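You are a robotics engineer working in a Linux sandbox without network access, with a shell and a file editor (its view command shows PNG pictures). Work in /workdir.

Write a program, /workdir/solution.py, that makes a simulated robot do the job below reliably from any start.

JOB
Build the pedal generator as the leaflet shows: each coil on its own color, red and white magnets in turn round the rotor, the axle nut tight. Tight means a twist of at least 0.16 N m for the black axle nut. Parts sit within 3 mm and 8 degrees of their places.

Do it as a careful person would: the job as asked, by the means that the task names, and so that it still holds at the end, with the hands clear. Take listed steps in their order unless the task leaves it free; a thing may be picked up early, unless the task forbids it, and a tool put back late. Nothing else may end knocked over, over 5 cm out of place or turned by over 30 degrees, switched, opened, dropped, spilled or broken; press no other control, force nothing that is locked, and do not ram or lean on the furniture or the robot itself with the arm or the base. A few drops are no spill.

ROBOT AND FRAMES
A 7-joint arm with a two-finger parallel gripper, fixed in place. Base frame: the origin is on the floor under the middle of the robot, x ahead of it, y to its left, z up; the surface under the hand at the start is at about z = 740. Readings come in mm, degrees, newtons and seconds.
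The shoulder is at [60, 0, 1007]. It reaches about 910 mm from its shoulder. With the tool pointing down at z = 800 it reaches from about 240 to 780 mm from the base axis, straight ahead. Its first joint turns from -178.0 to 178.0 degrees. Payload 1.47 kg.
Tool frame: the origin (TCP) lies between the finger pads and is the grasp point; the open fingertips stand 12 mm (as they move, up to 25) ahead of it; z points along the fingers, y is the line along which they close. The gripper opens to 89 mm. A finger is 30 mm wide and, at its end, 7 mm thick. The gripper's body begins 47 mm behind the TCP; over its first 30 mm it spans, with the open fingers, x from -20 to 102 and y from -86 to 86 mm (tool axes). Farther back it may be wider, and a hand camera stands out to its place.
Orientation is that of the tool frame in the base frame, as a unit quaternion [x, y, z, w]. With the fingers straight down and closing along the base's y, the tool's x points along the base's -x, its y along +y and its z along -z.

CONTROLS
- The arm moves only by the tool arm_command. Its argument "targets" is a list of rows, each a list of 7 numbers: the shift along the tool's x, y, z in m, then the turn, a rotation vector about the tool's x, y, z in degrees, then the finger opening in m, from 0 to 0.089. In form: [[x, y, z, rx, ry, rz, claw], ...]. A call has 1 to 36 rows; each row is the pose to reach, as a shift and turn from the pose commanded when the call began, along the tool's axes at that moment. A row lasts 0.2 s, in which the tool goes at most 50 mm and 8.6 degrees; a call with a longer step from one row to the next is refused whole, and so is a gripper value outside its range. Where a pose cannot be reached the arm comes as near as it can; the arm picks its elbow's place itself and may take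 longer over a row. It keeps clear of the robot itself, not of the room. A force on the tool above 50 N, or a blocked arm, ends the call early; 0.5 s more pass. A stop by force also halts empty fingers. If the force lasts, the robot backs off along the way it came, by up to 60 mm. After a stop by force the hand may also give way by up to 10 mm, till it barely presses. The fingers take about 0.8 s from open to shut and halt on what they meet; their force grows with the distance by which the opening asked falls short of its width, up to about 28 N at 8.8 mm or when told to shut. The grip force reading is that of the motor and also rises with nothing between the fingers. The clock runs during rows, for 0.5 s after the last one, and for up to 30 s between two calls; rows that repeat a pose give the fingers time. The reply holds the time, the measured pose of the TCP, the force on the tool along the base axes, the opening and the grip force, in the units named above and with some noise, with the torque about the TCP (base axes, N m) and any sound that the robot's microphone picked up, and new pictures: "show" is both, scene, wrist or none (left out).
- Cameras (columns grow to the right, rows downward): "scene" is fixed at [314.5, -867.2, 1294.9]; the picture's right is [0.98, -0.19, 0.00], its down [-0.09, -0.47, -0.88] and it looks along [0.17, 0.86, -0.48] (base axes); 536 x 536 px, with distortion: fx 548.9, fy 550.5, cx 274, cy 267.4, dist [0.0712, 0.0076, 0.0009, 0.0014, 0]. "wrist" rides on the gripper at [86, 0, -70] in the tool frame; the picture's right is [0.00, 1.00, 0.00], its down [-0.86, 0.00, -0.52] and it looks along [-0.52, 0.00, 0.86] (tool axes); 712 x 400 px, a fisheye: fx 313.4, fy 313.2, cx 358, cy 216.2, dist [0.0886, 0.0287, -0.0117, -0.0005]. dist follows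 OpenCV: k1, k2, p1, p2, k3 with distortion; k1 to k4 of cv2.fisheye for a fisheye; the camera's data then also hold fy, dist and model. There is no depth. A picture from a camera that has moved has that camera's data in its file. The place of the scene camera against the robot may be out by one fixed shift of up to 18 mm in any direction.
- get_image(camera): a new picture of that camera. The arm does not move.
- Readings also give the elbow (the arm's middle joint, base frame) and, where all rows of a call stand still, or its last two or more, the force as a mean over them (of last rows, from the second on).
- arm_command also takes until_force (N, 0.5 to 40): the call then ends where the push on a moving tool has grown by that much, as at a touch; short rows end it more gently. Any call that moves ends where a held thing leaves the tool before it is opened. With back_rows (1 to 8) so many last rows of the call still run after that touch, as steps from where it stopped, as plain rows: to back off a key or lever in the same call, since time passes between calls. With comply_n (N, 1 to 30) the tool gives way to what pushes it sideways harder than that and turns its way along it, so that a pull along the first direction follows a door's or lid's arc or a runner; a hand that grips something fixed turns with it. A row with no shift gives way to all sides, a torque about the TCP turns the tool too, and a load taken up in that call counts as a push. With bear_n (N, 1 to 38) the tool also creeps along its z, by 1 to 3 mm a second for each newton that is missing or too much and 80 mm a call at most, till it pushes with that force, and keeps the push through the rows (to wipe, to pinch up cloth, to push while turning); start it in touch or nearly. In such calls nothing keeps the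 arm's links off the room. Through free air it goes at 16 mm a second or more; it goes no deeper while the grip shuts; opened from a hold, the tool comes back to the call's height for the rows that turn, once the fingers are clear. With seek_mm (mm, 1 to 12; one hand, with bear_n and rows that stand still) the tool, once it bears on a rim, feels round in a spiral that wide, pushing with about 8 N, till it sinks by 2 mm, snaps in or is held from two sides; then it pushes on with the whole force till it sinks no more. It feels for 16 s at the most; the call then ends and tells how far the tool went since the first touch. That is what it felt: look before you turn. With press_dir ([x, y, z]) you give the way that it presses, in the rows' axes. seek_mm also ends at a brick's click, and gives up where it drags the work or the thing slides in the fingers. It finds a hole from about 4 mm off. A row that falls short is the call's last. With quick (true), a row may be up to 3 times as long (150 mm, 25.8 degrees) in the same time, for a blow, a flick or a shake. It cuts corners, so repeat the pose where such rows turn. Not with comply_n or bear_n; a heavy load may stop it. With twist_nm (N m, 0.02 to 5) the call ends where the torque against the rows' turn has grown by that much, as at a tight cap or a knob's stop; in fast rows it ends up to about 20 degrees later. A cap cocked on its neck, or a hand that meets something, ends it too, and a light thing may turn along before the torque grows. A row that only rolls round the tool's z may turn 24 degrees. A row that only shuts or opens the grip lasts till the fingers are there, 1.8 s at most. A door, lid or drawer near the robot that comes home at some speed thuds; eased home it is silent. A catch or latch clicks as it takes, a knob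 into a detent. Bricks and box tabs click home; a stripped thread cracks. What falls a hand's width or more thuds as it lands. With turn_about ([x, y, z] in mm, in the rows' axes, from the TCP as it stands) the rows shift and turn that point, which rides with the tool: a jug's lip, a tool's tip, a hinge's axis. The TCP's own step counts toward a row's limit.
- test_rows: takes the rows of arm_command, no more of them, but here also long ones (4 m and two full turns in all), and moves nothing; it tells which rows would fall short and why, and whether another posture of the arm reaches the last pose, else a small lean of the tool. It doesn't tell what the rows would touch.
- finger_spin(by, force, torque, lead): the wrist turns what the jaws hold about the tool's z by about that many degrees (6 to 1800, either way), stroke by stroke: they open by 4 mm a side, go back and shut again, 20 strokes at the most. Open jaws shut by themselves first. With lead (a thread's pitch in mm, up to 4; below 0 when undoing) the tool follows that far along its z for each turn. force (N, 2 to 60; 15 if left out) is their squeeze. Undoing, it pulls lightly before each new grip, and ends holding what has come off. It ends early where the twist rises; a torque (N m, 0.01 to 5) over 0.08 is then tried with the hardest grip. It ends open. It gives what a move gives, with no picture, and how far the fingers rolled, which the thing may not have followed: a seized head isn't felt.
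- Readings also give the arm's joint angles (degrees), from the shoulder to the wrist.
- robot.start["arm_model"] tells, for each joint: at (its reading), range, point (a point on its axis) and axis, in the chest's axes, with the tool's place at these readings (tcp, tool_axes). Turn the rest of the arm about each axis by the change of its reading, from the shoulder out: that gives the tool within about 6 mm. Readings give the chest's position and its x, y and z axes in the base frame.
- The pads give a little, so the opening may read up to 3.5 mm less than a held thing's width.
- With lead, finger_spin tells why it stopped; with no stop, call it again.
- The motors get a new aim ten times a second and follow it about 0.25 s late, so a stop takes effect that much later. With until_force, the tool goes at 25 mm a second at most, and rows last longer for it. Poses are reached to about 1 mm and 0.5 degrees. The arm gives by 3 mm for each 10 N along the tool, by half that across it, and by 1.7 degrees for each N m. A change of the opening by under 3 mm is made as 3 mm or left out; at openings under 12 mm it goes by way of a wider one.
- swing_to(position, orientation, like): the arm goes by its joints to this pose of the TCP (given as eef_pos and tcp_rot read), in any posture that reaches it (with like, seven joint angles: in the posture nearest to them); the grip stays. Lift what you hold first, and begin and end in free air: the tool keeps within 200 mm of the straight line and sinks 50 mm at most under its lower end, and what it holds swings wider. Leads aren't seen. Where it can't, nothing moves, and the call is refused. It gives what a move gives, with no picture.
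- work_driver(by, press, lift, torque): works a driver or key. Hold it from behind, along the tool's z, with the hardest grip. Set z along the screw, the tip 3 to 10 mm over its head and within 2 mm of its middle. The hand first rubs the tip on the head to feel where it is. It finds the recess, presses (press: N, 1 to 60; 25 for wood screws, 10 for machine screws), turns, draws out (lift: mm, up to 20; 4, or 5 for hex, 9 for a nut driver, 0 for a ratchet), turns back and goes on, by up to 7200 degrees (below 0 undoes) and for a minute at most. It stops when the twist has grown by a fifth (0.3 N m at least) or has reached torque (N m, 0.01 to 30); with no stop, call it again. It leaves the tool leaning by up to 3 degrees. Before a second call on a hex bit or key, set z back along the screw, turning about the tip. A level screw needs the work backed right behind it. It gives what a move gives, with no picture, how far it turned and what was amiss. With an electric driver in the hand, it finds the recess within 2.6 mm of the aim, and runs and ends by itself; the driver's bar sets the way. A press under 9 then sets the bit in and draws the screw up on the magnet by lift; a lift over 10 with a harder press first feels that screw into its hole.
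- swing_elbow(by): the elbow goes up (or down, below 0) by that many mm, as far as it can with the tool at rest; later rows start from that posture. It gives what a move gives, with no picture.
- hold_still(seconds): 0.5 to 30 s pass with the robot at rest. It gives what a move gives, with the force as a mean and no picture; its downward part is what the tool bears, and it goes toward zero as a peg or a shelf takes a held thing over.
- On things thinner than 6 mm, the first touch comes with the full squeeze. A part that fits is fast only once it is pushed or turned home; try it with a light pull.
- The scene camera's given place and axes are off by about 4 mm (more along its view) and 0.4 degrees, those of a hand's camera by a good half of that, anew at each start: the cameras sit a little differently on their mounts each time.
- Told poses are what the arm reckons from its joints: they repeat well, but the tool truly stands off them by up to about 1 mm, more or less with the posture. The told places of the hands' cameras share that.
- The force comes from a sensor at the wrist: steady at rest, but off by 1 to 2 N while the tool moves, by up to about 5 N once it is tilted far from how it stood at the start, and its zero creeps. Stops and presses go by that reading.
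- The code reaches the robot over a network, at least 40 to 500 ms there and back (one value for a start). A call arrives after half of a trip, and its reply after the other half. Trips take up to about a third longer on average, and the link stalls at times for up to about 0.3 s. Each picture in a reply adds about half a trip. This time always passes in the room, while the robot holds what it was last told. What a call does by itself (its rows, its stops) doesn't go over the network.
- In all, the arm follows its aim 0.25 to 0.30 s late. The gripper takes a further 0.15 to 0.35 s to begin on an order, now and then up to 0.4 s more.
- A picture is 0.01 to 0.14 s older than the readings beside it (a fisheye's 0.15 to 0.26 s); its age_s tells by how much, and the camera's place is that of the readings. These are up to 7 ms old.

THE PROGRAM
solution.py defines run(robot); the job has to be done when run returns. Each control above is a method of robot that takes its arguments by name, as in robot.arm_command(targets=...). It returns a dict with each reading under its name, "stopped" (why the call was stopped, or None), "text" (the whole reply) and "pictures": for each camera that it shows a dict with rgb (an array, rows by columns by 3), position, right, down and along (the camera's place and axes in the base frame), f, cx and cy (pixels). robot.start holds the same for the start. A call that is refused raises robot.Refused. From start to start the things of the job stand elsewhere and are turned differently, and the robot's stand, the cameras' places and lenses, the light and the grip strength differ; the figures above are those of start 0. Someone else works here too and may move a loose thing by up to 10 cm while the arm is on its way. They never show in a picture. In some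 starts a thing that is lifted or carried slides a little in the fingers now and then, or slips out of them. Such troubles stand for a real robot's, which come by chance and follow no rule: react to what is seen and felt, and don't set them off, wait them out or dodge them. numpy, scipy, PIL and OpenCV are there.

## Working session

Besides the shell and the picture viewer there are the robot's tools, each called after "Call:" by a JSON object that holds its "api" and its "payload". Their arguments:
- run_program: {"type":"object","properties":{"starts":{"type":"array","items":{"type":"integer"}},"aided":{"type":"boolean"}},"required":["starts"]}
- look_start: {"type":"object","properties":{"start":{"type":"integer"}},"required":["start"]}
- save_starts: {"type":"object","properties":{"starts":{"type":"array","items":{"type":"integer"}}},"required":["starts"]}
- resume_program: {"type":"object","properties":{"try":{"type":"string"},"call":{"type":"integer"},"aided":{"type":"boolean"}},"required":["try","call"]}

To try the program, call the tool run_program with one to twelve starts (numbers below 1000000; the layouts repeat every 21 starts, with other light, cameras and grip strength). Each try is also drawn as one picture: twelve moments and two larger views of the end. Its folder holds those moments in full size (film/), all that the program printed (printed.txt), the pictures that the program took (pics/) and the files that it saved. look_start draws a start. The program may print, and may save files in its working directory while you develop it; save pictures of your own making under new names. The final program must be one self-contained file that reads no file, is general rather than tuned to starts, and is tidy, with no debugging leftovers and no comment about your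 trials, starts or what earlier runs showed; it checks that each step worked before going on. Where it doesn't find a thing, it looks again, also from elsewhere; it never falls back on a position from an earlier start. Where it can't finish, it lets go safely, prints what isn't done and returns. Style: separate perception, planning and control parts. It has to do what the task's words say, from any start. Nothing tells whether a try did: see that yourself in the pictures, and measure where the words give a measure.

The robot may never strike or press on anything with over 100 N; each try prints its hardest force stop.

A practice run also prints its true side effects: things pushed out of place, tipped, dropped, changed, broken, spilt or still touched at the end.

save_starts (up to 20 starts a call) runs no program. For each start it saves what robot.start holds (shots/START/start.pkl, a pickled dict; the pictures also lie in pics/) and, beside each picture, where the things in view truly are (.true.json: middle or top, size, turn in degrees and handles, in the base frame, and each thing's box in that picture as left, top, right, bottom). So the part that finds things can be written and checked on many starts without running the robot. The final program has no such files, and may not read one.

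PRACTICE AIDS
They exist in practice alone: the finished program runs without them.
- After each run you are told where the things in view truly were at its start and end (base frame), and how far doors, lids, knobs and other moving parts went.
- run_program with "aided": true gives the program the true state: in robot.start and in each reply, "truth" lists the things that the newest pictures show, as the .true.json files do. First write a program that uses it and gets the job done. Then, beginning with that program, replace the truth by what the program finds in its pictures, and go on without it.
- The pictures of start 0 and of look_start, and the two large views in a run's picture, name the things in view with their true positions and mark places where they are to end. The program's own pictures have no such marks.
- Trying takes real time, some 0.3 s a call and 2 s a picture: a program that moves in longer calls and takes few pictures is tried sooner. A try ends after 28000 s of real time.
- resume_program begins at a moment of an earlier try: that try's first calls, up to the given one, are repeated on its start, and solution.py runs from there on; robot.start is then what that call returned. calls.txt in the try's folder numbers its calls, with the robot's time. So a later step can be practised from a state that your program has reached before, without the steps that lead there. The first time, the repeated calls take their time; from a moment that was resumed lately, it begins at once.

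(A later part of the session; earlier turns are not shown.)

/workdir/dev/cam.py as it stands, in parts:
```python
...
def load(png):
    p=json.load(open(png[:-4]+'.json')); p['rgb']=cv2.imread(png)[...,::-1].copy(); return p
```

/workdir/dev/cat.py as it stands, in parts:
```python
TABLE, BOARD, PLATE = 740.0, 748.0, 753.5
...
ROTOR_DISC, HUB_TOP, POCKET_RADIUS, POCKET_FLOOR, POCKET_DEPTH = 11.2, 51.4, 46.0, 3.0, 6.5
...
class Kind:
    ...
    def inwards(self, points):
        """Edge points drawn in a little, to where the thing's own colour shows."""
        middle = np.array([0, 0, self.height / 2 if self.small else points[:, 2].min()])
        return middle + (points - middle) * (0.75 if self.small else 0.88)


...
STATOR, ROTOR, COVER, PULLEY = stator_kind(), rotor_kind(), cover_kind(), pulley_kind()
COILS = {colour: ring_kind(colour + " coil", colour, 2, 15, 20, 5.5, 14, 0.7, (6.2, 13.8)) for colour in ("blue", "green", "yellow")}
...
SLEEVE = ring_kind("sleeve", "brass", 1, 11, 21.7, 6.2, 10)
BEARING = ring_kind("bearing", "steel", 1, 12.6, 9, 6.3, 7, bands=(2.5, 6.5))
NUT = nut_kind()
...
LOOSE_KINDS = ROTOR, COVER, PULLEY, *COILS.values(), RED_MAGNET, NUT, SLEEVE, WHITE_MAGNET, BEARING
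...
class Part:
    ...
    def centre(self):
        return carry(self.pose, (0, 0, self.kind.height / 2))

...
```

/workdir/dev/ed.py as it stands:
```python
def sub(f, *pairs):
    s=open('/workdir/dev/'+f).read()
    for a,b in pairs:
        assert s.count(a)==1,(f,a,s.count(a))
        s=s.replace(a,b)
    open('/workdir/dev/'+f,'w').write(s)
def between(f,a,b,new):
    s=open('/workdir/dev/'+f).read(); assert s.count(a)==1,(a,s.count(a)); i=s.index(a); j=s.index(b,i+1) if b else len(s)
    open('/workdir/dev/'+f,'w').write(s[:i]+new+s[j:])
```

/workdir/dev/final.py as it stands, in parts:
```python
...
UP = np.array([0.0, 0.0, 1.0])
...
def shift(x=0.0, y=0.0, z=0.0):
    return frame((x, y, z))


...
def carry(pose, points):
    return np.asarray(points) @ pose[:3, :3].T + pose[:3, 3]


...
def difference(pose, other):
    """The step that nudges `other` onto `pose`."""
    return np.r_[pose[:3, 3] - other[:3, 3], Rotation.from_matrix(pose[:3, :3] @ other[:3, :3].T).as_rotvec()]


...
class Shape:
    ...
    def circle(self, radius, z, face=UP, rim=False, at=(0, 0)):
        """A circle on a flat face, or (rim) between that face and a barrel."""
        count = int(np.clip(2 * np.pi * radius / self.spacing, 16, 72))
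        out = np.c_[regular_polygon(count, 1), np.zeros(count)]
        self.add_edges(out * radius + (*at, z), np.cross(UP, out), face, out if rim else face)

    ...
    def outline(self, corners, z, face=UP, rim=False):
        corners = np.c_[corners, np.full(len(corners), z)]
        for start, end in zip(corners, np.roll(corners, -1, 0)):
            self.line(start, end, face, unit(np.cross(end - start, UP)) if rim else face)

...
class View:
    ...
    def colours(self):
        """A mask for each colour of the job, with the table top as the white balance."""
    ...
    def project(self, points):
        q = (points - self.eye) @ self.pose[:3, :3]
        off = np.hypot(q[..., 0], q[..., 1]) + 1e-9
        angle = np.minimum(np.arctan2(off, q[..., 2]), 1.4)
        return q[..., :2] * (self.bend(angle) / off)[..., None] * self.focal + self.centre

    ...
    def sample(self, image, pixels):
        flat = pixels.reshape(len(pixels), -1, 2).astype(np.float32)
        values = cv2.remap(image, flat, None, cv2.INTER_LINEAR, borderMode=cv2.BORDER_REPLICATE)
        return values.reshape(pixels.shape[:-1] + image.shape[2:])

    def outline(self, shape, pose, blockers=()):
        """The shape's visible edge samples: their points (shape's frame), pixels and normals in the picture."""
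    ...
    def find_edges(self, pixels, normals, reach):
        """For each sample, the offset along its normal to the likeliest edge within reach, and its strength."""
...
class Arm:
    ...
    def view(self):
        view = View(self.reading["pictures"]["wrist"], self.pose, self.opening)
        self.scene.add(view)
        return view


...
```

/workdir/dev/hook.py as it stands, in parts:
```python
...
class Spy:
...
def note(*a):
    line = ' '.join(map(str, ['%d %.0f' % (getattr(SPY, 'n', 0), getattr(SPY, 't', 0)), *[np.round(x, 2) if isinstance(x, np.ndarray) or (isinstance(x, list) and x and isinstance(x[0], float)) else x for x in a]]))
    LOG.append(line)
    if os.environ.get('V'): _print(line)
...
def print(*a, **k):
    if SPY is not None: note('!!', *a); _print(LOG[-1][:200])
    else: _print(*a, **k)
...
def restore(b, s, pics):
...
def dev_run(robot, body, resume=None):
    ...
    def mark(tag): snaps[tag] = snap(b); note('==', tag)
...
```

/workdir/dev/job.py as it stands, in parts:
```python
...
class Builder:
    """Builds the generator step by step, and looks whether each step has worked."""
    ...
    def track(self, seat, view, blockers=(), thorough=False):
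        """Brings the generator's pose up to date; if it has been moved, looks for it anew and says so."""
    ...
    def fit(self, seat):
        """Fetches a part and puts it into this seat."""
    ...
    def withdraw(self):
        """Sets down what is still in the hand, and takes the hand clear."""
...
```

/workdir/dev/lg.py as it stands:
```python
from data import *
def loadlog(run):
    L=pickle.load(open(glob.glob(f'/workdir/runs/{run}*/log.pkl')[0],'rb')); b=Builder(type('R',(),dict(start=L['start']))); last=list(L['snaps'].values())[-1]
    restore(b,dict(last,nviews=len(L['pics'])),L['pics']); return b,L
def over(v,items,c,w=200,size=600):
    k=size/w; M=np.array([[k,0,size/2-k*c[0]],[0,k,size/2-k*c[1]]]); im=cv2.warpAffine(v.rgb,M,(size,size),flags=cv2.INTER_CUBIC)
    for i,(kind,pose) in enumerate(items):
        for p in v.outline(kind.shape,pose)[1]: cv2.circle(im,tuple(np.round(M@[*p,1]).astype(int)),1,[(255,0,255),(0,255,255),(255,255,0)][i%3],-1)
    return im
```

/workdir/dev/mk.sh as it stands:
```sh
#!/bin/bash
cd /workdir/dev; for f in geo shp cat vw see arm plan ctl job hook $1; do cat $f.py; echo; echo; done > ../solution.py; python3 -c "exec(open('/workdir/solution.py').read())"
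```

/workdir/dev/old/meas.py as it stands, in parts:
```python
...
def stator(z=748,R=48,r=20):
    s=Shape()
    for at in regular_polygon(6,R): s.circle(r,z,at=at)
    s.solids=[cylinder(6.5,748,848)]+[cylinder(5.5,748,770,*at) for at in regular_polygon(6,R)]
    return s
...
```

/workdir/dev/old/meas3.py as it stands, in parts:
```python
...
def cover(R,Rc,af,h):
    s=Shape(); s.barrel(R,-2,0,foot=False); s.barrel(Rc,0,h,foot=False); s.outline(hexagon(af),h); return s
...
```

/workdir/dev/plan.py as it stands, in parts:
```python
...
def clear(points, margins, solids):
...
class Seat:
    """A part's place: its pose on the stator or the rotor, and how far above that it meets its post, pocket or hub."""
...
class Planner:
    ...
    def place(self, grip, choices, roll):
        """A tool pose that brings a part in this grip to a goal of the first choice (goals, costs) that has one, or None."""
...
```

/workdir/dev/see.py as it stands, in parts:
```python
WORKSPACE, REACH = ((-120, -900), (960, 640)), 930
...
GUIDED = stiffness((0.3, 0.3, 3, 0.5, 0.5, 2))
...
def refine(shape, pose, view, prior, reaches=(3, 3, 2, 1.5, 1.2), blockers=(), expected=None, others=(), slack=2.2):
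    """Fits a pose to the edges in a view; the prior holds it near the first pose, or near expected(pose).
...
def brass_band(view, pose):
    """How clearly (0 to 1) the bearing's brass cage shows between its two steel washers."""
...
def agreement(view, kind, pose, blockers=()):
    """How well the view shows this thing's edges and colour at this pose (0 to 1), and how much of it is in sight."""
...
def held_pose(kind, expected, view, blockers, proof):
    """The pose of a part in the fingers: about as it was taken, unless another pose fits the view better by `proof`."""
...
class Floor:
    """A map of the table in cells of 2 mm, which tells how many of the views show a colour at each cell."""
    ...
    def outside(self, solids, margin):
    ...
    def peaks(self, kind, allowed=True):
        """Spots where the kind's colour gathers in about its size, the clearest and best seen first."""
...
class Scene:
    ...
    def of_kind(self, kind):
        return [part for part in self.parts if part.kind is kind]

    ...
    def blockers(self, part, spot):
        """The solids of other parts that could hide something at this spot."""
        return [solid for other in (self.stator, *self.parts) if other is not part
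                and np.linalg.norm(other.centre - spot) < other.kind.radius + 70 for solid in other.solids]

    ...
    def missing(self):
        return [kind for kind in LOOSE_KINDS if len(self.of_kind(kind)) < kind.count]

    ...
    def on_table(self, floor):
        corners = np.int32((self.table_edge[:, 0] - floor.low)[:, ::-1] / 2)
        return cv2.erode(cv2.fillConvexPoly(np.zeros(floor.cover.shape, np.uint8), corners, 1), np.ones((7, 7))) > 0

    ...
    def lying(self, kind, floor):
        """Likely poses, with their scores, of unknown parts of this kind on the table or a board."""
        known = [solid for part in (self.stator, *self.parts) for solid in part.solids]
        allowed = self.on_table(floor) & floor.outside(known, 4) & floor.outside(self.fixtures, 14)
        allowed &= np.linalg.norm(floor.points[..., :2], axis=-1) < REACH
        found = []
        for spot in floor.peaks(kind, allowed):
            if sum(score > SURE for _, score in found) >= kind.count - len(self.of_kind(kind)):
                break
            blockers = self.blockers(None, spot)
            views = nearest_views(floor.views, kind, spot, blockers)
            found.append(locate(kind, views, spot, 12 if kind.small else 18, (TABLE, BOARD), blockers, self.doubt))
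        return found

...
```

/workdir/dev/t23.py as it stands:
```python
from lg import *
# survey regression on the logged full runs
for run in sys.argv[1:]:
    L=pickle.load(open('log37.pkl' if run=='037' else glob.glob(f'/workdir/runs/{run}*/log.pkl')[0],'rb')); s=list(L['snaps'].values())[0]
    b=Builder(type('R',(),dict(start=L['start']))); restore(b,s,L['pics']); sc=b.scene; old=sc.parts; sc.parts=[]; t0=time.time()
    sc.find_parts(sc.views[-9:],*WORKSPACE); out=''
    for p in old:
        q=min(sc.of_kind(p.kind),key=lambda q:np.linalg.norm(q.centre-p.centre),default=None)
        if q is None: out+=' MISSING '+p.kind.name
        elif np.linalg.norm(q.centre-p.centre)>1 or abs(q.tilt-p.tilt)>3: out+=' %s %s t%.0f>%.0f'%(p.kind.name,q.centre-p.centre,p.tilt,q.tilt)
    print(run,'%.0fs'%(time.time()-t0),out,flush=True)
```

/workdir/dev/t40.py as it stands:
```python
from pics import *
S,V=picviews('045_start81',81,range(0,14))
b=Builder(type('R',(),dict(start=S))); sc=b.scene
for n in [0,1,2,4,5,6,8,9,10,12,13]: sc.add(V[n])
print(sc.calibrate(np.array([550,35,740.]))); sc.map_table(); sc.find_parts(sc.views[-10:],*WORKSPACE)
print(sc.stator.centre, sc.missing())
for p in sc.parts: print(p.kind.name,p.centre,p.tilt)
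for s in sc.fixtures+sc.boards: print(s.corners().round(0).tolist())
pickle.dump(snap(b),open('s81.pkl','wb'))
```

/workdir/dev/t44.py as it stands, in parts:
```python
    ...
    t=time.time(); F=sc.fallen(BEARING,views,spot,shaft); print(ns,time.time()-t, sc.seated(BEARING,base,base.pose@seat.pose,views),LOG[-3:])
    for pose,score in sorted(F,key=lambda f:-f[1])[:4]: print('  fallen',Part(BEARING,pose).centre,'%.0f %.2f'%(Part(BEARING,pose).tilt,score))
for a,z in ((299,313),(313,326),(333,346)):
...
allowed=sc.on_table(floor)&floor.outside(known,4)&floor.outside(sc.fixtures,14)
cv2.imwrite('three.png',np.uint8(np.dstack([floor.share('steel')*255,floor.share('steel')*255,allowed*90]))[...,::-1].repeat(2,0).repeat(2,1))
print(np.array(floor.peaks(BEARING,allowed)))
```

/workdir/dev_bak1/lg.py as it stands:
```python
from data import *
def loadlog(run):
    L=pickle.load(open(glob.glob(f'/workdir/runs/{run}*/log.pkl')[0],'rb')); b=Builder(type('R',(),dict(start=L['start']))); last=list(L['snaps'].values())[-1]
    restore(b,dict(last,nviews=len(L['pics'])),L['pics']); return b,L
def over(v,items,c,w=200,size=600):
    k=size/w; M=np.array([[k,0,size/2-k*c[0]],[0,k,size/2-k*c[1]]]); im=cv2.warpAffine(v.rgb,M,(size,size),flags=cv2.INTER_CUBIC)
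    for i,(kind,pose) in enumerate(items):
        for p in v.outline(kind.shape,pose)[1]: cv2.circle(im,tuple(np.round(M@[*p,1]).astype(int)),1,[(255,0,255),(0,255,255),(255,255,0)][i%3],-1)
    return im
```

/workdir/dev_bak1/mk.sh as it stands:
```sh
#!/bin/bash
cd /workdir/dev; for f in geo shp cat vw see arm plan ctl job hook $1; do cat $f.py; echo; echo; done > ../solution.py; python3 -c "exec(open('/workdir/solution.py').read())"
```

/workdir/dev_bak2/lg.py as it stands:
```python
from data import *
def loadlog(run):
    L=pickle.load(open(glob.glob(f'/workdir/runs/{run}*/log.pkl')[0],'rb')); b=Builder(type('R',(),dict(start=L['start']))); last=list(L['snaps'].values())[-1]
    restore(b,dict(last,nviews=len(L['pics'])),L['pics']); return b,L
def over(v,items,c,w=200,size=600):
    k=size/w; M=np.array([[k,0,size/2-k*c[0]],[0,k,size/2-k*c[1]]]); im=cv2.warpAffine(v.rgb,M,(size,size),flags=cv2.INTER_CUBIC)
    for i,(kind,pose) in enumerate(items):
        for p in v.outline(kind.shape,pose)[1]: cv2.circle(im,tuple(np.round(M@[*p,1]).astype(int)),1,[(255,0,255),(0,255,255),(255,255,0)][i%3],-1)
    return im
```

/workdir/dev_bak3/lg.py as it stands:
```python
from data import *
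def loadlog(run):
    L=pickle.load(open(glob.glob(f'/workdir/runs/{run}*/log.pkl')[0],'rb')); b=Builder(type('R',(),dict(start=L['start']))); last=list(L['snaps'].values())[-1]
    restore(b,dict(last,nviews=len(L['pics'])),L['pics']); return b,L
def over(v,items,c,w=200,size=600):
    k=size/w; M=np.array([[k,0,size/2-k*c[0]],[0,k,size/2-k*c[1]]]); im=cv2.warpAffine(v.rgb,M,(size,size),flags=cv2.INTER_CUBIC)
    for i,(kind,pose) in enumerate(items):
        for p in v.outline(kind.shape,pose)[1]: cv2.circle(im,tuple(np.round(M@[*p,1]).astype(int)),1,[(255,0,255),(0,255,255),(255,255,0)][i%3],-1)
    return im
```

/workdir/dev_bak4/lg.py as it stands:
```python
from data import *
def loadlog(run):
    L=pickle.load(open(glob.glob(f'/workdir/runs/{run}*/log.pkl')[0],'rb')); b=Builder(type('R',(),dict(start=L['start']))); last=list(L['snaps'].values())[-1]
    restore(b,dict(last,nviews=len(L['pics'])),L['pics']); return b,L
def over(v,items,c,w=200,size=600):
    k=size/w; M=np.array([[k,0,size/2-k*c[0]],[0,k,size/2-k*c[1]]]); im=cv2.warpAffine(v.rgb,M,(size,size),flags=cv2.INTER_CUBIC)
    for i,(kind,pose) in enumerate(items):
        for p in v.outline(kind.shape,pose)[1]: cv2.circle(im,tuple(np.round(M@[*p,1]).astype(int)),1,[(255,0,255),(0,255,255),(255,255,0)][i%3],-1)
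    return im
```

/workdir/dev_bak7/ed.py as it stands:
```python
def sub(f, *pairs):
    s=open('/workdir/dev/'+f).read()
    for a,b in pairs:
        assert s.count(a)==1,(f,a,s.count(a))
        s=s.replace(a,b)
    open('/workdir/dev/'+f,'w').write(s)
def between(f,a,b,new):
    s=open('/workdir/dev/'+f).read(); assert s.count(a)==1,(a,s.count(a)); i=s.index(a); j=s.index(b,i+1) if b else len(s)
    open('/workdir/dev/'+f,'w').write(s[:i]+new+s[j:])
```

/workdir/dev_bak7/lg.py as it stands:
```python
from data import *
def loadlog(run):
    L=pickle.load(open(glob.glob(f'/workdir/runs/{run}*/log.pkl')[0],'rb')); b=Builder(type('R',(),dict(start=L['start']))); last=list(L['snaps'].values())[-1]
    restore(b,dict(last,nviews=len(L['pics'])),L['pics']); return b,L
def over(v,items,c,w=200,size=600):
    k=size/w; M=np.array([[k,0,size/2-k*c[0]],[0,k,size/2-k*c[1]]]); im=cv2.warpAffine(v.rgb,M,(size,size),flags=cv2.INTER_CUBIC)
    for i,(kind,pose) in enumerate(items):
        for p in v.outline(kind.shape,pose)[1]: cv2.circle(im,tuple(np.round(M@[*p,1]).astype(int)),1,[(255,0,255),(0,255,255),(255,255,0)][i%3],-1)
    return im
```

```bash
cd /workdir/dev; cat > t45.py <<'E'
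from lg import *
def go(run,kind,true):
    L=pickle.load(open(glob.glob(f'/workdir/runs/{run}*/log.pkl')[0],'rb')); s=list(L['snaps'].values())[0]
    b=Builder(type('R',(),dict(start=L['start']))); restore(b,s,L['pics']); sc=b.scene; sc.parts=[p for p in sc.parts if LOOSE_KINDS.index(p.kind)<LOOSE_KINDS.index(kind)]
    floor=Floor(sc.views[-9:],*WORKSPACE,BOARD+8)
    known=[solid for part in (sc.stator,*sc.parts) for solid in part.solids]
    allowed=sc.on_table(floor)&floor.outside(known,4)&floor.outside(sc.fixtures,14)
    for name,a in (('noreach',allowed),('reach',allowed&(np.linalg.norm(floor.points[..., :2], axis=-1) < REACH))):
        P=np.array(floor.peaks(kind,a)); print(name,P[:,:2].tolist())
    print('cover there',floor.cover[tuple(np.int32((np.array(true)-floor.low)/2))])
    for pose,score in sc.lying(kind,floor): print('  ',Part(kind,pose).centre,'%.0f %.2f'%(Part(kind,pose).tilt,score))
go('043_start80',COVER,(731,-483)); go('043_start75',COILS['blue'],(606,-191))
E
python3 t45.py
```

```text
noreach [[718.0, -464.0], [714.0, -544.0], [910.0, -366.0], [572.0, 60.0], [916.0, 150.0]]
reach [[718.0, -464.0], [714.0, -544.0], [572.0, 60.0]]
cover there 2.9920302104944883
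   [ 723.78 -480.04  753.5 ] 0 0.26
   [ 714.38 -526.92  745.5 ] 0 0.11
   [574.05  65.47 753.5 ] 0 0.08
noreach [[396.0, -324.0], [610.0, -184.0], [936.0, -488.0]]
reach [[396.0, -324.0], [610.0, -184.0]]
cover there 5.335813346512651
   [ 399.4  -325.46  755.  ] 23 0.57
   [ 602.5  -195.23  758.  ] 0 0.39
```

```bash
cd /workdir/dev; python3 - <<'E'
from ed import *
between('see.py','''        spots, response = [], np.float32((inner - outer) * (inner''','''

def box_round''','''        peaks, response = [], np.float32((inner - outer) * allowed)
        while len(peaks) < 60 and response.max() > 0.05:
            cell = np.unravel_index(response.argmax(), response.shape)
            peaks.append((response[cell] * self.cover[cell] / (self.cover[cell] + 3), cell))
            cv2.circle(response, cell[::-1], int(0.65 * kind.radius) + 3, 0, -1)
        return [self.points[cell] for _, cell in sorted(peaks, reverse=True)[:kind.count + 8]]
''')
E
cat > t46.py <<'E'
from lg import *
for run in sys.argv[1:]:
    L=pickle.load(open(glob.glob(f'/workdir/runs/{run}*/log.pkl')[0],'rb')); s=list(L['snaps'].values())[0]
    b=Builder(type('R',(),dict(start=L['start']))); restore(b,s,L['pics']); sc=b.scene; old=sc.parts
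    floor=Floor(sc.views[-9:],*WORKSPACE,BOARD+8); out=''
    for kind in LOOSE_KINDS:
        sc.parts=[p for p in old if LOOSE_KINDS.index(p.kind)<LOOSE_KINDS.index(kind)]
        known=[solid for part in (sc.stator,*sc.parts) for solid in part.solids]
        allowed=sc.on_table(floor)&floor.outside(known,4)&floor.outside(sc.fixtures,14)&(np.linalg.norm(floor.points[..., :2], axis=-1) < REACH)
        P=np.array(floor.peaks(kind,allowed)); D=[np.linalg.norm(P[:,:2]-p.centre[:2],axis=1) for p in old if p.kind is kind]
        if D: out+=' %s %.0f#%d'%(kind.name[:3],max(d.min() for d in D),max(d.argmin() for d in D))
    print(run,out,flush=True)
E
for r in "043_start45 043_start46 043_start63 043_start71 043_start72 043_start75 043_start78" "043_start80 023_start35 023_start36 023_start37 023_start38 023_start39 023_start40 023_start41 023_start42"; do python3 t46.py $r > /tmp/t46_${r:9:2}.out 2>&1 & done; wait; cat /tmp/t46_*.out
```

```text
043_start45  rot 1#0 cov 6#0 pul 1#0 blu 6#1 gre 3#1 yel 7#1 red 10#3 nut 3#0 sle 3#0 whi 5#3 bea 4#0
043_start46  rot 4#0 cov 5#0 pul 5#0 blu 7#1 gre 8#1 yel 3#1 red 9#3 nut 2#0 sle 2#0 whi 5#3 bea 2#0
043_start63  rot 1#0 cov 4#0 pul 3#0 blu 4#1 gre 12#2 yel 7#1 red 10#3 nut 1#0 sle 1#0 whi 5#3 bea 1#0
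043_start71  rot 2#0 cov 10#0 pul 2#0 blu 8#1 gre 12#1 yel 10#1 red 9#3 nut 1#0 sle 1#0 whi 5#3 bea 0#0
043_start72  rot 3#0 cov 5#0 pul 3#0 blu 7#1 gre 7#1 yel 8#1 red 10#3 nut 0#0 sle 4#0 whi 4#3 bea 2#0
043_start75  rot 3#0 cov 2#0 pul 2#0 blu 10#1 gre 5#1 yel 5#1 red 11#3 nut 3#0 sle 2#0 whi 5#3 bea 2#0
043_start78  rot 1#0 cov 7#0 pul 4#0 blu 8#1 gre 12#1 yel 4#1 red 9#3 nut 1#0 sle 2#0 whi 4#3 bea 2#0
043_start80  rot 2#0 cov 15#0 pul 2#0 blu 6#1 gre 10#1 yel 8#1 red 4#3 nut 0#0 sle 2#0 whi 5#3 bea 1#0
023_start35  rot 2#0 cov 7#0 pul 8#0 blu 4#1 gre 4#1 yel 5#1 red 12#3 nut 2#0 sle 1#0 whi 6#3 bea 0#0
023_start36  rot 1#0 cov 8#0 pul 3#0 blu 5#1 gre 9#1 yel 4#1 red 11#3 nut 1#0 sle 2#0 whi 4#3 bea 1#0
023_start37  rot 1#0 cov 8#0 pul 4#0 blu 5#1 gre 5#1 yel 9#1 red 8#3 nut 2#0 sle 1#0 whi 5#3 bea 1#0
023_start38  rot 1#0 cov 14#0 pul 2#0 blu 5#1 gre 9#1 yel 5#1 red 7#3 nut 1#0 sle 3#0 whi 4#3 bea 0#0
023_start39  rot 1#0 cov 7#0 pul 2#0 blu 6#1 gre 8#1 yel 9#1 red 4#3 nut 0#0 sle 4#0 whi 2#3
023_start40  rot 5#1 cov 6#0 pul 3#0 blu 6#1 gre 8#1 yel 6#1 red 4#3 nut 1#0 sle 4#0 whi 5#3 bea 1#0
023_start41  rot 2#0 cov 9#0 pul 5#0 blu 4#1 gre 8#1 yel 6#1 red 8#3 nut 0#0 sle 3#0 whi 4#3 bea 1#0
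023_start42  rot 3#0 cov 4#0 pul 1#0 blu 6#1 gre 10#2 yel 6#1 red 10#8 nut 2#0 sle 0#0 whi 3#3 bea 2#0
```

```bash
cd /workdir/dev; python3 - <<'E'
from ed import *
sub('see.py',("spot, 12 if kind.small else 18, (TABLE, BOARD)","spot, 14 if kind.small else 22, (TABLE, BOARD)"))
s=open('t23.py').read()
s=s.replace("    print(run,","    out+=' | missing %s, bearing %s'%([k.name for k in sc.missing()],[l.split('bearing')[1] for l in LOG if 'found bearing' in l]); LOG.clear()\n    print(run,"); open('t23.py','w').write(s)
E
for r in "043_start45 043_start46 043_start63 043_start71 043_start72 043_start75 043_start78" "043_start80 023_start35 023_start36 023_start37 023_start38 023_start39 023_start40 023_start41 023_start42"; do python3 t23.py $r > /tmp/t23_${r:9:2}.out 2>&1 & done; wait; cat /tmp/t23_45.out /tmp/t23_80.out; python3 t40.py | cut -c1-100 | grep -v "^\[\["
```

```text
043_start45 13s  | missing [], bearing [' [717.55 108.02 750.26] tilt 31 score 0.51']
043_start46 9s  | missing [], bearing [' [601.59 119.88 752.5 ] tilt 0 score 0.73']
043_start63 9s  | missing [], bearing [' [499.87  92.89 745.1 ] tilt 3 score 0.78']
043_start71 12s  | missing [], bearing [' [557.91  15.78 752.5 ] tilt 0 score 0.56']
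043_start72 13s  | missing [], bearing [' [621.06  67.37 752.5 ] tilt 0 score 0.62']
043_start75 12s  | missing [], bearing [' [ 581.19 -456.62  752.5 ] tilt 0 score 0.64']
043_start78 12s  | missing [], bearing [' [587.35  53.36 749.03] tilt 23 score 0.64']
043_start80 9s  | missing [], bearing [' [583.72  71.14 752.5 ] tilt 0 score 0.68']
023_start35 9s  | missing [], bearing [' [599.63 163.98 752.5 ] tilt 0 score 0.72']
023_start36 9s  | missing [], bearing [' [587.64  53.37 749.15] tilt 24 score 0.59']
023_start37 10s  | missing [], bearing [' [567.89 354.88 752.5 ] tilt 0 score 0.69']
023_start38 8s  | missing [], bearing [' [582.33  72.18 752.5 ] tilt 0 score 0.72']
023_start39 11s  cover [ 2.42  0.61 -0.  ] t0>0 yellow coil [ 1.13 -0.4   0.  ] t0>0 red magnet [1.75 0.15 0.  ] t0>0 | missing [], bearing [' [723.81 187.32 750.02] tilt 29 score 0.43']
023_start40 9s  | missing [], bearing [' [666.9  106.76 750.45] tilt 32 score 0.62']
023_start41 9s  | missing [], bearing [' [628.73  83.41 752.5 ] tilt 0 score 0.71']
023_start42 18s  | missing [], bearing [' [501.26  93.67 745.75] tilt 6 score 0.65']
True
[551.58  33.54 746.75] []
rotor [658.59 328.25 773.7 ] 0.00015635017642283213
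cover [ 679.74 -287.41  753.5 ] 0.00011769696282998172
pulley [ 711.6 -137.1  756. ] 0.000121712912172408
blue coil [505.05 358.08 758.  ] 0.0001147206216063991
blue coil [571.01 166.03 758.  ] 0.00011758853060156804
green coil [500.74 255.85 758.  ] 0.00011462527268708057
green coil [472.94 151.13 755.46] 25.736710182443613
yellow coil [556.16 280.28 758.  ] 0.0001148730152595998
yellow coil [498.41 207.6  758.  ] 0.00012189244749298606
red magnet [ 601.3  -100.15  756.5 ] 0.00011468249155163221
red magnet [ 443.38 -305.08  750.8 ] 90.00000793436423
red magnet [ 547.84 -302.75  756.5 ] 0.00011502520701092387
red magnet [ 503.78 -241.47  756.5 ] 0.00011469520297835621
nut [ 609.05 -148.42  755.45] 0.00011530370349013472
sleeve [646.17 225.97 758.85] 0.00011501253205694478
white magnet [526.03 -73.54 748.5 ] 0.00011498400830201757
white magnet [ 563.46 -172.4   756.5 ] 0.0001155247553525793
white magnet [ 373.91 -177.72  748.5 ] 0.00011474921083262365
white magnet [ 419.88 -146.29  748.5 ] 0.00011509489430710924
bearing [725.93 186.58 750.8 ] 34.38874037395376
```

```bash
cd /workdir/dev; cat > t47.py <<'E'
from lg import *
for f in sorted(glob.glob('/workdir/runs/043*/log.pkl')):
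    L=pickle.load(open(f,'rb')); s=L['snaps']['19']; b=Builder(type('R',(),dict(start=L['start']))); restore(b,s,L['pics']); sc=b.scene
    be=sc.of_kind(BEARING)[0]; sc.parts.remove(be); n0=L['snaps']['18']['nviews']; out=''
    hv=[(k,before,after) for k,name,before,after,_ in L['hands'] if name=='bearing']
    for tag,k in [('absent',n0-1)]+[('present',k) for k in range(hv[-1][0]+1,s['nviews'])][:4]:
        v=sc.views[k]; sc.track(v); place=sc.stator.pose@shift(z=PLATE-TABLE+SLEEVE.height+HUB_TOP); bl=sc.blockers(None,place[:3,3])
        pose=refine(BEARING.shape,place,v,GUIDED,blockers=bl); out+=' %s %.2f(%.2f)'%(tag,agreement(v,BEARING,pose,bl)[0],brass_band(v,pose))
    for k,before,after in hv:
        p=held_pose(BEARING,before,sc.views[k],sc.blockers(None,before[:3,3]),0.2); out+=' | hand '+str(difference(p,after)[:3])
    print(f.split('/')[-2],out,flush=True)
E
python3 t47.py; cat r16.py; cat > r17.py <<'E'
def run(robot):
    def body(b, mark):
        seats = [Seat(KINDS[k], KINDS[base], *rest) for k, base, *rest in b.extra]
        b.arm.view(); b.lead = (b.arm.pose[:3, 3], 0); b.arm.claw = 0
        try:
            for k, seat in list(enumerate(seats))[18:]:
                mark('%d' % k); note(seat.kind.name); b.fit(seat)
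            mark('20'); print('DONE')
        except Trouble as t:
            print('GAVE UP', t); mark('x')
        b.withdraw()
    dev_run(robot, body, ('/workdir/dev/s81b.pkl', '18'))
E
./mk.sh r17
```

```text
043_start45  absent 0.14(0.00) present 0.50(0.41) | hand [-0.01 -0.12 -0.09] | hand [0.01 0.03 0.01]
043_start46  absent 0.14(0.00) present 0.61(0.52) | hand [ 0.01  0.01 -0.01]
043_start63  absent 0.09(0.00) present 0.52(0.50) | hand [-0.01  0.   -0.02]
043_start71  absent 0.09(0.00) present 0.48(0.39) | hand [-0.01  0.   -0.01]
043_start72  absent 0.17(0.00) present 0.39(0.37) present 0.49(0.18) present 0.34(0.14) present 0.43(0.05) | hand [ 0.  0. -0.]
043_start75  absent 0.08(0.01) present 0.55(0.39) | hand [-0.   -0.03 -0.01]
043_start78  absent 0.14(0.00) present 0.46(0.42) | hand [ 0.    0.02 -0.  ]
043_start80  absent 0.13(0.00) present 0.39(0.21) | hand [-0.01 -0.   -0.02]
def run(robot):
    def body(b, mark):
        b.survey(); seats = plan_seats(b.scene, b.shoulder); seat = seats[19]; sc = b.scene
        T = lambda: [(t['centre'], t.get('tilt')) for t in b.arm.reading.get('truth', []) if 'nut' in t['name']]
        real = sc.refit; nut = sc.loose(NUT)[0]; nut.pose = nut.pose @ NUT_OVER
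        def lie(part, view):
            part.pose = part.pose @ NUT_OVER; ok = real(part, view); note('truth', T()); part.pose = part.pose @ NUT_OVER; return ok
        def true(part, view):
            ok = real(part, view); note('truth', T()); return ok
        sc.refit = lie
        for k in range(3):
            mark('a%d' % k); b.pick(seat); b.put_aside()
            if nut.tilt < 50: break
        sc.refit = true
        for k in range(5):
            mark('b%d' % k)
            try:
                if b.lead or not sc.loose(NUT): b.search(seat)
                b.pick(seat); s = b.grip.straight; b.put_aside()
                if s: break
            except Trouble as t: print(t)
        mark('end'); note('truth', T())
    dev_run(robot, body)
```

Call:
{"api": "resume_program", "payload": {"try": "045_start81", "call": 257}}

```text
start 81: the program ran to its end; ended at 1750 s after 320 calls; force stops 0; side effects: none; picture: runs/047_start81/film.png
truly, at the start (base frame, mm): stator plate middle [550.0, 35.0, 794.0], turned -90.0 degrees; yellow coil middle [554.0, 281.0, 758.0], turned -93.0 degrees; green coil middle [471.0, 152.0, 755.0], turned 25.0 degrees; blue coil middle [569.0, 167.0, 758.0], turned -68.0 degrees; yellow coil middle [497.0, 208.0, 758.0], turned -93.0 degrees; green coil middle [499.0, 256.0, 758.0], turned 85.0 degrees; blue coil middle [504.0, 358.0, 758.0], turned -93.0 degrees; brass axle sleeve middle [644.0, 227.0, 759.0], turned -133.0 degrees; magnet rotor middle [656.0, 329.0, 774.0], turned -81.0 degrees; north magnet middle [600.0, -99.0, 756.0], turned 68.0 degrees; south magnet middle [563.0, -171.0, 756.0], turned 105.0 degrees; north magnet middle [548.0, -302.0, 756.0], turned -91.0 degrees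; south magnet middle [526.0, -73.0, 748.0], turned 21.0 degrees; north magnet middle [502.0, -241.0, 756.0], turned -84.0 degrees; south magnet middle [419.0, -146.0, 748.0], turned -19.0 degrees; north magnet middle [443.0, -304.0, 751.0], turned 169.0 degrees
truly, at the end (base frame, mm): stator plate middle [550.0, 35.0, 794.0], turned -90.0 degrees; yellow coil middle [550.0, -11.0, 763.0], turned -164.0 degrees; blue coil middle [511.0, 12.0, 763.0], turned 162.0 degrees; magnet rotor middle [550.0, 35.0, 800.0], turned -107.0 degrees; south magnet middle [509.0, 14.0, 786.0], turned -152.0 degrees; north magnet middle [536.0, -9.0, 786.0], turned -107.0 degrees; south magnet middle [571.0, -6.0, 786.0], turned 118.0 degrees; steel keeper disc middle [550.0, 35.0, 802.0], turned 13.0 degrees; teal drive pulley middle [549.0, 35.0, 817.0], turned -168.0 degrees; thrust bearing middle [550.0, 35.0, 830.0], turned -13.0 degrees; black axle nut middle [550.0, 35.0, 843.0], turned -16.0 degrees; coil kit board middle [594.0, 279.0, 744.0], turned -93.0 degrees; magnet kit board middle [592.0, -219.0, 744.0], turned -91.0 degrees; pedal generator leaflet middle [873.0, 8.0, 873.0], turned -91.0 degrees
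63 789 !! Trying again: the nut isn't seen in its place.
71 822 !! Trying again: the fingers have not closed on the nut as they should.
89 896 !! Trying again: the fingers have not closed on the nut as they should.
102 926 !! Trying again: no nut is found.
110 964 !! Trying again: the fingers have not closed on the nut as they should.
128 1037 !! Trying again: the fingers have not closed on the nut as they should.
149 1097 !! Trying again: the fingers have not closed on the nut as they should.
166 1173 !! Trying again: the nut isn't where it was.
180 1217 !! Trying again: the nut isn't where it was.
197 1263 !! Trying again: the fingers have not closed on the nut as they should.
213 1309 !! Trying again: the nut isn't where it was.
221 1339 !! Trying again: the fingers have not closed on the nut as they should.
230 1367 !! Trying again: the fingers have not closed on the nut as they should.
246 1440 !! Trying again: the nut isn't where it was.
260 1511 !! Trying again: the nut isn't where it was.
280 1579 !! Trying again: the fingers have not closed on the nut as they should.
296 1658 !! Trying again: the nut isn't where it was.
319 1749 !! DONE
```

```bash
cd /workdir; grep -v "fallen?\|  move" runs/047_start81/notes.txt | cut -c1-170 | head -130; for f in runs/043*/notes.txt; do awk '/== 19/{p=1} p && /seated/{printf "%s/%s  ", $(NF-1), $NF}' $f; done
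```

```text
0 0 == 18
0 0 bearing
12 534   found bearing [760.4  146.83 752.6 ] tilt 90 score 0.37
13 543 refit bearing [ 1.32  0.34 -0.  ] tilt 90>90 score 0.78 1.00
14 548 refit bearing [-2.27  0.48 -0.  ] tilt 90>90 score 0.76 1.00
15 552 refit bearing [ 1.57 -1.44  0.  ] tilt 90>90 score 0.76 1.00
18 560   at pick [-0.76 -0.04 -0.13  0.08  0.08  0.14] [ 36.2  50.4 -25.6  93.8  13.3  13.5  22.3]
19 562   grip 9.2 27.6 [-0.2 -0.1 -0.1] [-0.01 -0.05  0.02] straight False
20 565     slide 8.3 tilt 0.0 gain 0.14
20 565   in hand [ 0.04 -0.62  8.31 -0.03  0.02 -0.22] 0.15 1.00
22 568   set down False [ 0.03  0.72 -3.9 ]
25 574 refit bearing [ 0.   -3.11  3.91] tilt 90>90 score 0.56 1.00
27 578   at pick [-0.44 -0.13 -0.34  0.15 -0.03 -0.04] [ 50.8  20.2 -20.6 126.6  26.7  46.8  33.1]
28 579   grip 25.6 27.8 [0.  0.1 0.5] [-0.06 -0.04  0.01] straight False
29 583     slide -1.4 tilt 0.6 gain 0.03
29 583   in hand [ 0.02  2.   -0.54 -0.1   0.69  0.13] 0.74 1.00
31 586 STOP: stopped in row 5: the force on the tool changed by as much as was asked; the commanded pose now lies on the row's line, as far along as the tool got
31 586   set down True [ 0.68  0.35 -1.29]
34 593 refit bearing [ 0.58 -0.51 -1.9 ] tilt 15>0 score 0.73 1.00
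35 596 refit bearing [ 1.61 -0.41 -0.  ] tilt 0>0 score 0.56 1.00
37 599   at pick [ 0.03  0.19 -0.38  0.08  0.14  0.09] [ 59.8  15.9 -22.  136.6  12.5  29.3  -4.1]
38 600   grip 25.6 28.0 [-0.5 -0.1  0.2] [-0.02 -0.06  0.  ] straight True
39 603     slide -1.5 tilt -0.2 gain 0.01
39 603   in hand [-0.87  1.46 -0.75  0.03 -0.47  0.  ] 0.91 1.00
39 603   stator [-1.48 -0.7   0.03] 0.76 0.97 1
42 607   down False [-0.02 -0.33 -0.26  0.09 -0.18 -0.  ] [-2.1 -0.3  5.5] [0.   0.02 0.01]
44 610   stator [ 0.35 -0.19 -0.06] 0.74 0.97 1
44 610   seated [ 0.02  0.02  0.23  0.03  0.02 -0.  ] 0.55 0.48
44 610 == 19
44 610 nut
46 613 refit nut [-1.93 -0.37 -0.  ] tilt 0>0 score 0.58 1.00
48 617   at pick [ 0.19  0.19 -0.41  0.    0.   -0.1 ] [ 17.9  40.1 -38.  103.3  32.2  47.9 -20.8]
49 618   grip 28.8 28.0 [-0.3 -0.1 -0.3] [-0.02 -0.05 -0.01] straight True
50 621     slide -3.3 tilt 0.7 gain 0.45
50 621   in hand [ 0.06  1.18 -3.31  0.06  0.74 -0.01] 0.42 1.00
50 621   stator [ 0.84  0.07 -0.07] 0.76 0.97 1
53 624 STOP: stopped in row 2: the force on the tool changed by as much as was asked; the commanded pose now lies on the row's line, as far along as the tool got
53 624   down True [-0.32 -0.01  8.01 -0.02  0.04 -0.15] [-0.4  0.4 -0.4] [-0.06 -0.06  0.01]
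55 632   centre [ 0.9  -1.57  0.  ] 869.1
57 697   spin [551.1  34.6 865.5] : 960.0 strokes: 6
58 760   spin [549.9  34.1 863.8] : 900.0 strokes: 6
59 784 STOP: the twist at the wrist rose to the torque asked for
59 784   spin [550.2  34.5 863.6] : 85.0 strokes: 3 stopped: the twist at the wrist rose to the torque asked for
61 786 STOP: stopped in row 2: the torque grew by the amount asked; the commanded pose is now the measured one
61 786   twist True [ 0.01 -0.02 -0.07] 28.8
63 789   stator [-1.59 -0.48 -0.09] 0.58 0.96 1
63 789   seated [-0.08  0.03  0.9  -0.01 -0.05 -0.  ] 0.20 1.00
63 789 !! Trying again: the nut isn't seen in its place.
66 795   stator [0.54 0.17 0.16] 0.71 1.00 1
66 795   seated [-0.05  0.04  1.26 -0.02 -0.03 -0.02] 0.22 1.00
66 795   seated [-0.   -0.05  0.73  0.03 -0.05  0.06] 0.47 1.00
66 795   seated [ 0.06  0.06 -1.61 -0.03  0.02 -0.01] 0.16 1.00
66 795   found nut [479.76  29.82 755.84] tilt 102 score 0.56
67 810 refit nut [ 5.03  0.12 -0.91] tilt 102>78 score 0.75 0.50
69 819   at pick [ 0.18  0.1  -0.09  0.03 -0.07  0.08] [ 13.3   6.9 -11.  159.6  -9.1  -8.8   9. ]
70 820   grip 0.0 20.8 [-0.1 -0.3  0.3] [ 0.03 -0.01  0.02] straight False
71 822 !! Trying again: the fingers have not closed on the nut as they should.
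75 830   stator [-0.09 -0.11  0.02] 0.72 1.00 1
75 830   seated [-0.16  0.06  0.45 -0.05 -0.08 -0.  ] 0.21 1.00
75 830   seated [ 0.02  0.01  0.35 -0.02 -0.06  0.05] 0.45 1.00
75 830   seated [-0.02  0.03 -1.56 -0.01 -0.02  0.  ] 0.12 1.00
84 879   found nut [178.7  127.97 755.8 ] tilt 123 score 0.37
85 890 refit nut [-0.51 -3.28  0.22] tilt 123>129 score 0.36 1.00
87 893   at pick [ 0.28 -0.05  0.11  0.05 -0.14  0.04] [ 22.9   0.7   2.3 157.6  18.8  59.1  10.9]
88 895   grip 0.0 22.8 [ 0.1 -0.2  0.5] [-0.01 -0.07 -0.02] straight False
89 896 !! Trying again: the fingers have not closed on the nut as they should.
102 926 !! Trying again: no nut is found.
105 940   stator [ 0.21 -0.16 -0.04] 0.72 1.00 1
105 940   seated [-0.11  0.07  1.68 -0.05 -0.08 -0.01] 0.19 1.00
105 940   seated [-0.01 -0.01  0.54  0.   -0.06  0.06] 0.45 1.00
105 940   seated [ 0.19  0.11 -1.44 -0.07  0.1  -0.03] 0.15 1.00
105 940   found nut [485.54  35.41 754.3 ] tilt 77 score 0.60
106 948 refit nut [-4.91  5.07  1.51] tilt 77>102 score 0.75 0.50
108 961   at pick [-0.29  0.   -0.03  0.14  0.04 -0.03] [ 25.    6.5 -21.7 156.1 -19.7  -0.6  27.2]
109 962   grip 0.0 22.0 [-0.1  0.1  0.1] [-0.03 -0.05 -0.01] straight False
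110 964 !! Trying again: the fingers have not closed on the nut as they should.
114 972   stator [-0.38  0.48  0.01] 0.71 1.00 1
114 972   seated [-0.08  0.05  1.1  -0.02 -0.06 -0.02] 0.23 1.00
114 972   seated [ 0.01 -0.03  0.34  0.02 -0.05  0.07] 0.45 1.00
114 972   seated [ 0.04  0.05 -1.01 -0.03  0.   -0.  ] 0.13 1.00
123 1022   found nut [177.9  155.34 756.26] tilt 124 score 0.42
124 1030 refit nut [ 0.91  9.17 -0.21] tilt 124>128 score 0.37 1.00
126 1033   at pick [-0.34 -0.04 -0.33  0.   -0.06 -0.08] [ 35.6   2.8  -3.1 154.2  23.   58.8  14.1]
127 1035   grip 0.0 22.9 [-0.3  0.   0.7] [-0.02 -0.15  0.  ] straight False
128 1037 !! Trying again: the fingers have not closed on the nut as they should.
141 1066   found nut [492.24  99.49 762.6 ] tilt 90 score 0.28
142 1076 refit nut [-9.53 -1.71 -0.  ] tilt 90>90 score 0.43 1.00
143 1081 refit nut [ 3.6   6.33 -0.  ] tilt 90>90 score 0.33 0.89
144 1086 refit nut [ 1.45 -7.42  0.  ] tilt 90>90 score 0.43 1.00
147 1093   at pick [-0.05 -0.25 -0.38 -0.19  0.07  0.08] [ 116.7  -22.7 -107.9  152.5 -143.3   33.3  -43.7]
148 1095   grip 0.0 20.0 [-0.3  0.   0.6] [-0.01 -0.01  0.01] straight False
149 1097 !! Trying again: the fingers have not closed on the nut as they should.
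153 1105   stator [ 0.35 -0.4   0.07] 0.69 1.00 1
153 1105   seated [ 0.21  0.11 -1.16 -0.04  0.13 -0.01] 0.17 1.00
153 1105   seated [ 0.01  0.03  0.82 -0.01 -0.06  0.06] 0.48 1.00
153 1105   seated [ 0.04 -0.05 -0.1   0.04  0.01 -0.01] 0.17 1.00
162 1155   found nut [177.85 130.29 756.33] tilt 122 score 0.39
164 1165   swing [  5.  -10.9   0.4 121.6   0.   69.3  34.5] None
165 1168 refit nut [ 3.98 -9.49 -2.45] tilt 122>57 score 0.37 1.00
166 1173 refit nut [-4.9   3.82  2.4 ] tilt 57>125 score 0.08 1.00
166 1173 !! Trying again: the nut isn't where it was.
178 1202   found nut [502.94 656.75 752.06] tilt 159 score 0.48
179 1212 refit nut [-0.53  9.78  2.54] tilt 159>90 score 0.49 1.00
180 1217 refit nut [ 2.73 -0.28  0.  ] tilt 90>90 score 0.07 1.00
180 1217 !! Trying again: the nut isn't where it was.
192 1247   found nut [183.96 -86.66 753.63] tilt 54 score 0.28
193 1257 refit nut [-4.95  1.22  2.41] tilt 54>128 score 0.36 1.00
195 1260   at pick [-0.04  0.15 -0.21 -0.15 -0.06 -0.05] [-33.6  -2.3  15.5 160.4 -12.2  59.3  -8. ]
196 1262   grip 0.0 22.5 [0.1 0.1 1. ] [-0.04 -0.11  0.01] straight False
197 1263 !! Trying again: the fingers have not closed on the nut as they should.
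210 1292   found nut [481.38 -22.59 762.6 ] tilt 90 score 0.32
212 1306   swing [  4.3 -10.9   1.9 121.5   0.4  69.4 120.6] None
213 1309 refit nut [-0.13 -1.8  -0.  ] tilt 90>90 score 0.25 0.88
213 1309 !! Trying again: the nut isn't where it was.
216 1316   stator [-0.15  0.37 -0.05] 0.75 1.00 1
216 1316   seated [-0.09  0.05  0.86 -0.04 -0.07 -0.03] 0.19 1.00
216 1316   seated [-0.02 -0.    0.41  0.   -0.09  0.06] 0.47 1.00
216 1316   seated [ 0.08  0.06 -0.59 -0.04  0.04 -0.01] 0.14 1.00
216 1316   found nut [485.91  38.19 754.3 ] tilt 77 score 0.56
217 1324 refit nut [-5.29  4.9   1.68] tilt 77>102 score 0.75 0.50
219 1336   at pick [0.41 0.06 0.06 0.15 0.06 0.04] [ -8.3   7.1   6.8 153.  -49.1   1.8  50.9]
220 1338   grip 0.0 22.9 [ 0.2 -0.6  0.7] [0.05 0.04 0.03] straight False
221 1339 !! Trying again: the fingers have not closed on the nut as they should.
225 1347   stator [-0.13  0.3  -0.02] 0.70 1.00 1
225 1347   seated [-0.09  0.04  0.8  -0.02 -0.06 -0.02] 0.19 1.00
225 1347   seated [-0.   -0.11  0.71  0.06 -0.06  0.06] 0.46 1.00
225 1347   seated [ 0.09  0.09 -1.51 -0.05  0.04 -0.01] 0.18 1.00
225 1347   found nut [485.74  35.84 754.09] tilt 78 score 0.51
226 1356 refit nut [-0.96 -5.5   0.82] tilt 78>76 score 0.76 0.47
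228 1364   at pick [-0.16  0.29  0.14 -0.08 -0.13 -0.01] [-38.6   8.1  35.7 152.7 -41.9   5.7  37.6]
0.47/1.00  0.42/1.00  0.52/1.00  0.48/1.00  0.47/1.00  0.49/1.00  0.52/1.00  0.48/1.00  
```

```bash
cd /workdir/dev; cat > t48.py <<'E'
from lg import *
L=pickle.load(open('/workdir/runs/047_start81/log.pkl','rb')); s=L['snaps']['20']; b=Builder(type('R',(),dict(start=L['start']))); restore(b,s,L['pics']); sc=b.scene
print(difference(sc.correction,np.eye(4))*(1,1,1,57,57,57))
nut=sc.of_kind(NUT)[0]; sc.parts.remove(nut)
k0=[k for k,name,*_ in L['hands'] if name=='nut'][0]; ims=[]
def tile(sc,v):
    sc.track(v); place=sc.stator.pose@shift(z=PLATE-TABLE+SLEEVE.height+HUB_TOP+9); bl=sc.blockers(None,place[:3,3])
    pose=refine(NUT.shape,place,v,GUIDED,blockers=bl); pts,pix,nor=v.outline(NUT.shape,pose,bl); off,st=v.find_edges(pix,nor,1.5); e=np.mean(st*np.exp(-(off/.9)**2))
    col=v.sample(v.colours['black'],v.project(carry(pose,NUT.inwards(pts)))).mean(); c=v.project(Part(NUT,place).centre)
    a=over(v,[],c,110,330); o=over(v,[(NUT,pose)],c,110,330); cv2.putText(a,'e %.2f c %.2f'%(e,col),(2,16),0,0.6,(255,0,0),2); return np.vstack([a,o])
for k in range(k0+1,k0+5): ims.append(tile(sc,sc.views[k]))
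for run in ('043_start46',):
    L=pickle.load(open(f'/workdir/runs/{run}/log.pkl','rb')); s=L['snaps']['20']; b=Builder(type('R',(),dict(start=L['start']))); restore(b,s,L['pics']); sc=b.scene; sc.parts.remove(sc.of_kind(NUT)[0]); ims.append(tile(sc,sc.views[-1]))
cv2.imwrite('three.png',np.hstack(ims)[...,::-1])
E
python3 t48.py; tail -8 ../runs/047_start81/notes.txt | cut -c1-150
```

```text
[ 2.05 -1.14  4.72 -0.08 -0.26  0.05]
312 1729   grip 29.2 28.2 [1.7 2.1 0.2] [-0.06 -0.01  0.03] straight True
313 1731   centre [-0.36 -0.01  0.  ] 867.7
315 1744   spin [550.6  34.1 867.5] : 1.0 strokes: 2 stopped: the twist at the wrist rose to the torque asked for
317 1746   twist True [-0.01 -0.03  0.01] 29.6
319 1749   stator [-0.3   0.12  0.01] 0.72 0.93 1
319 1749   seated [ 0.07  0.02  0.76 -0.01  0.06 -0.1 ] 0.45 1.00
319 1749 == 20
319 1749 !! DONE
```

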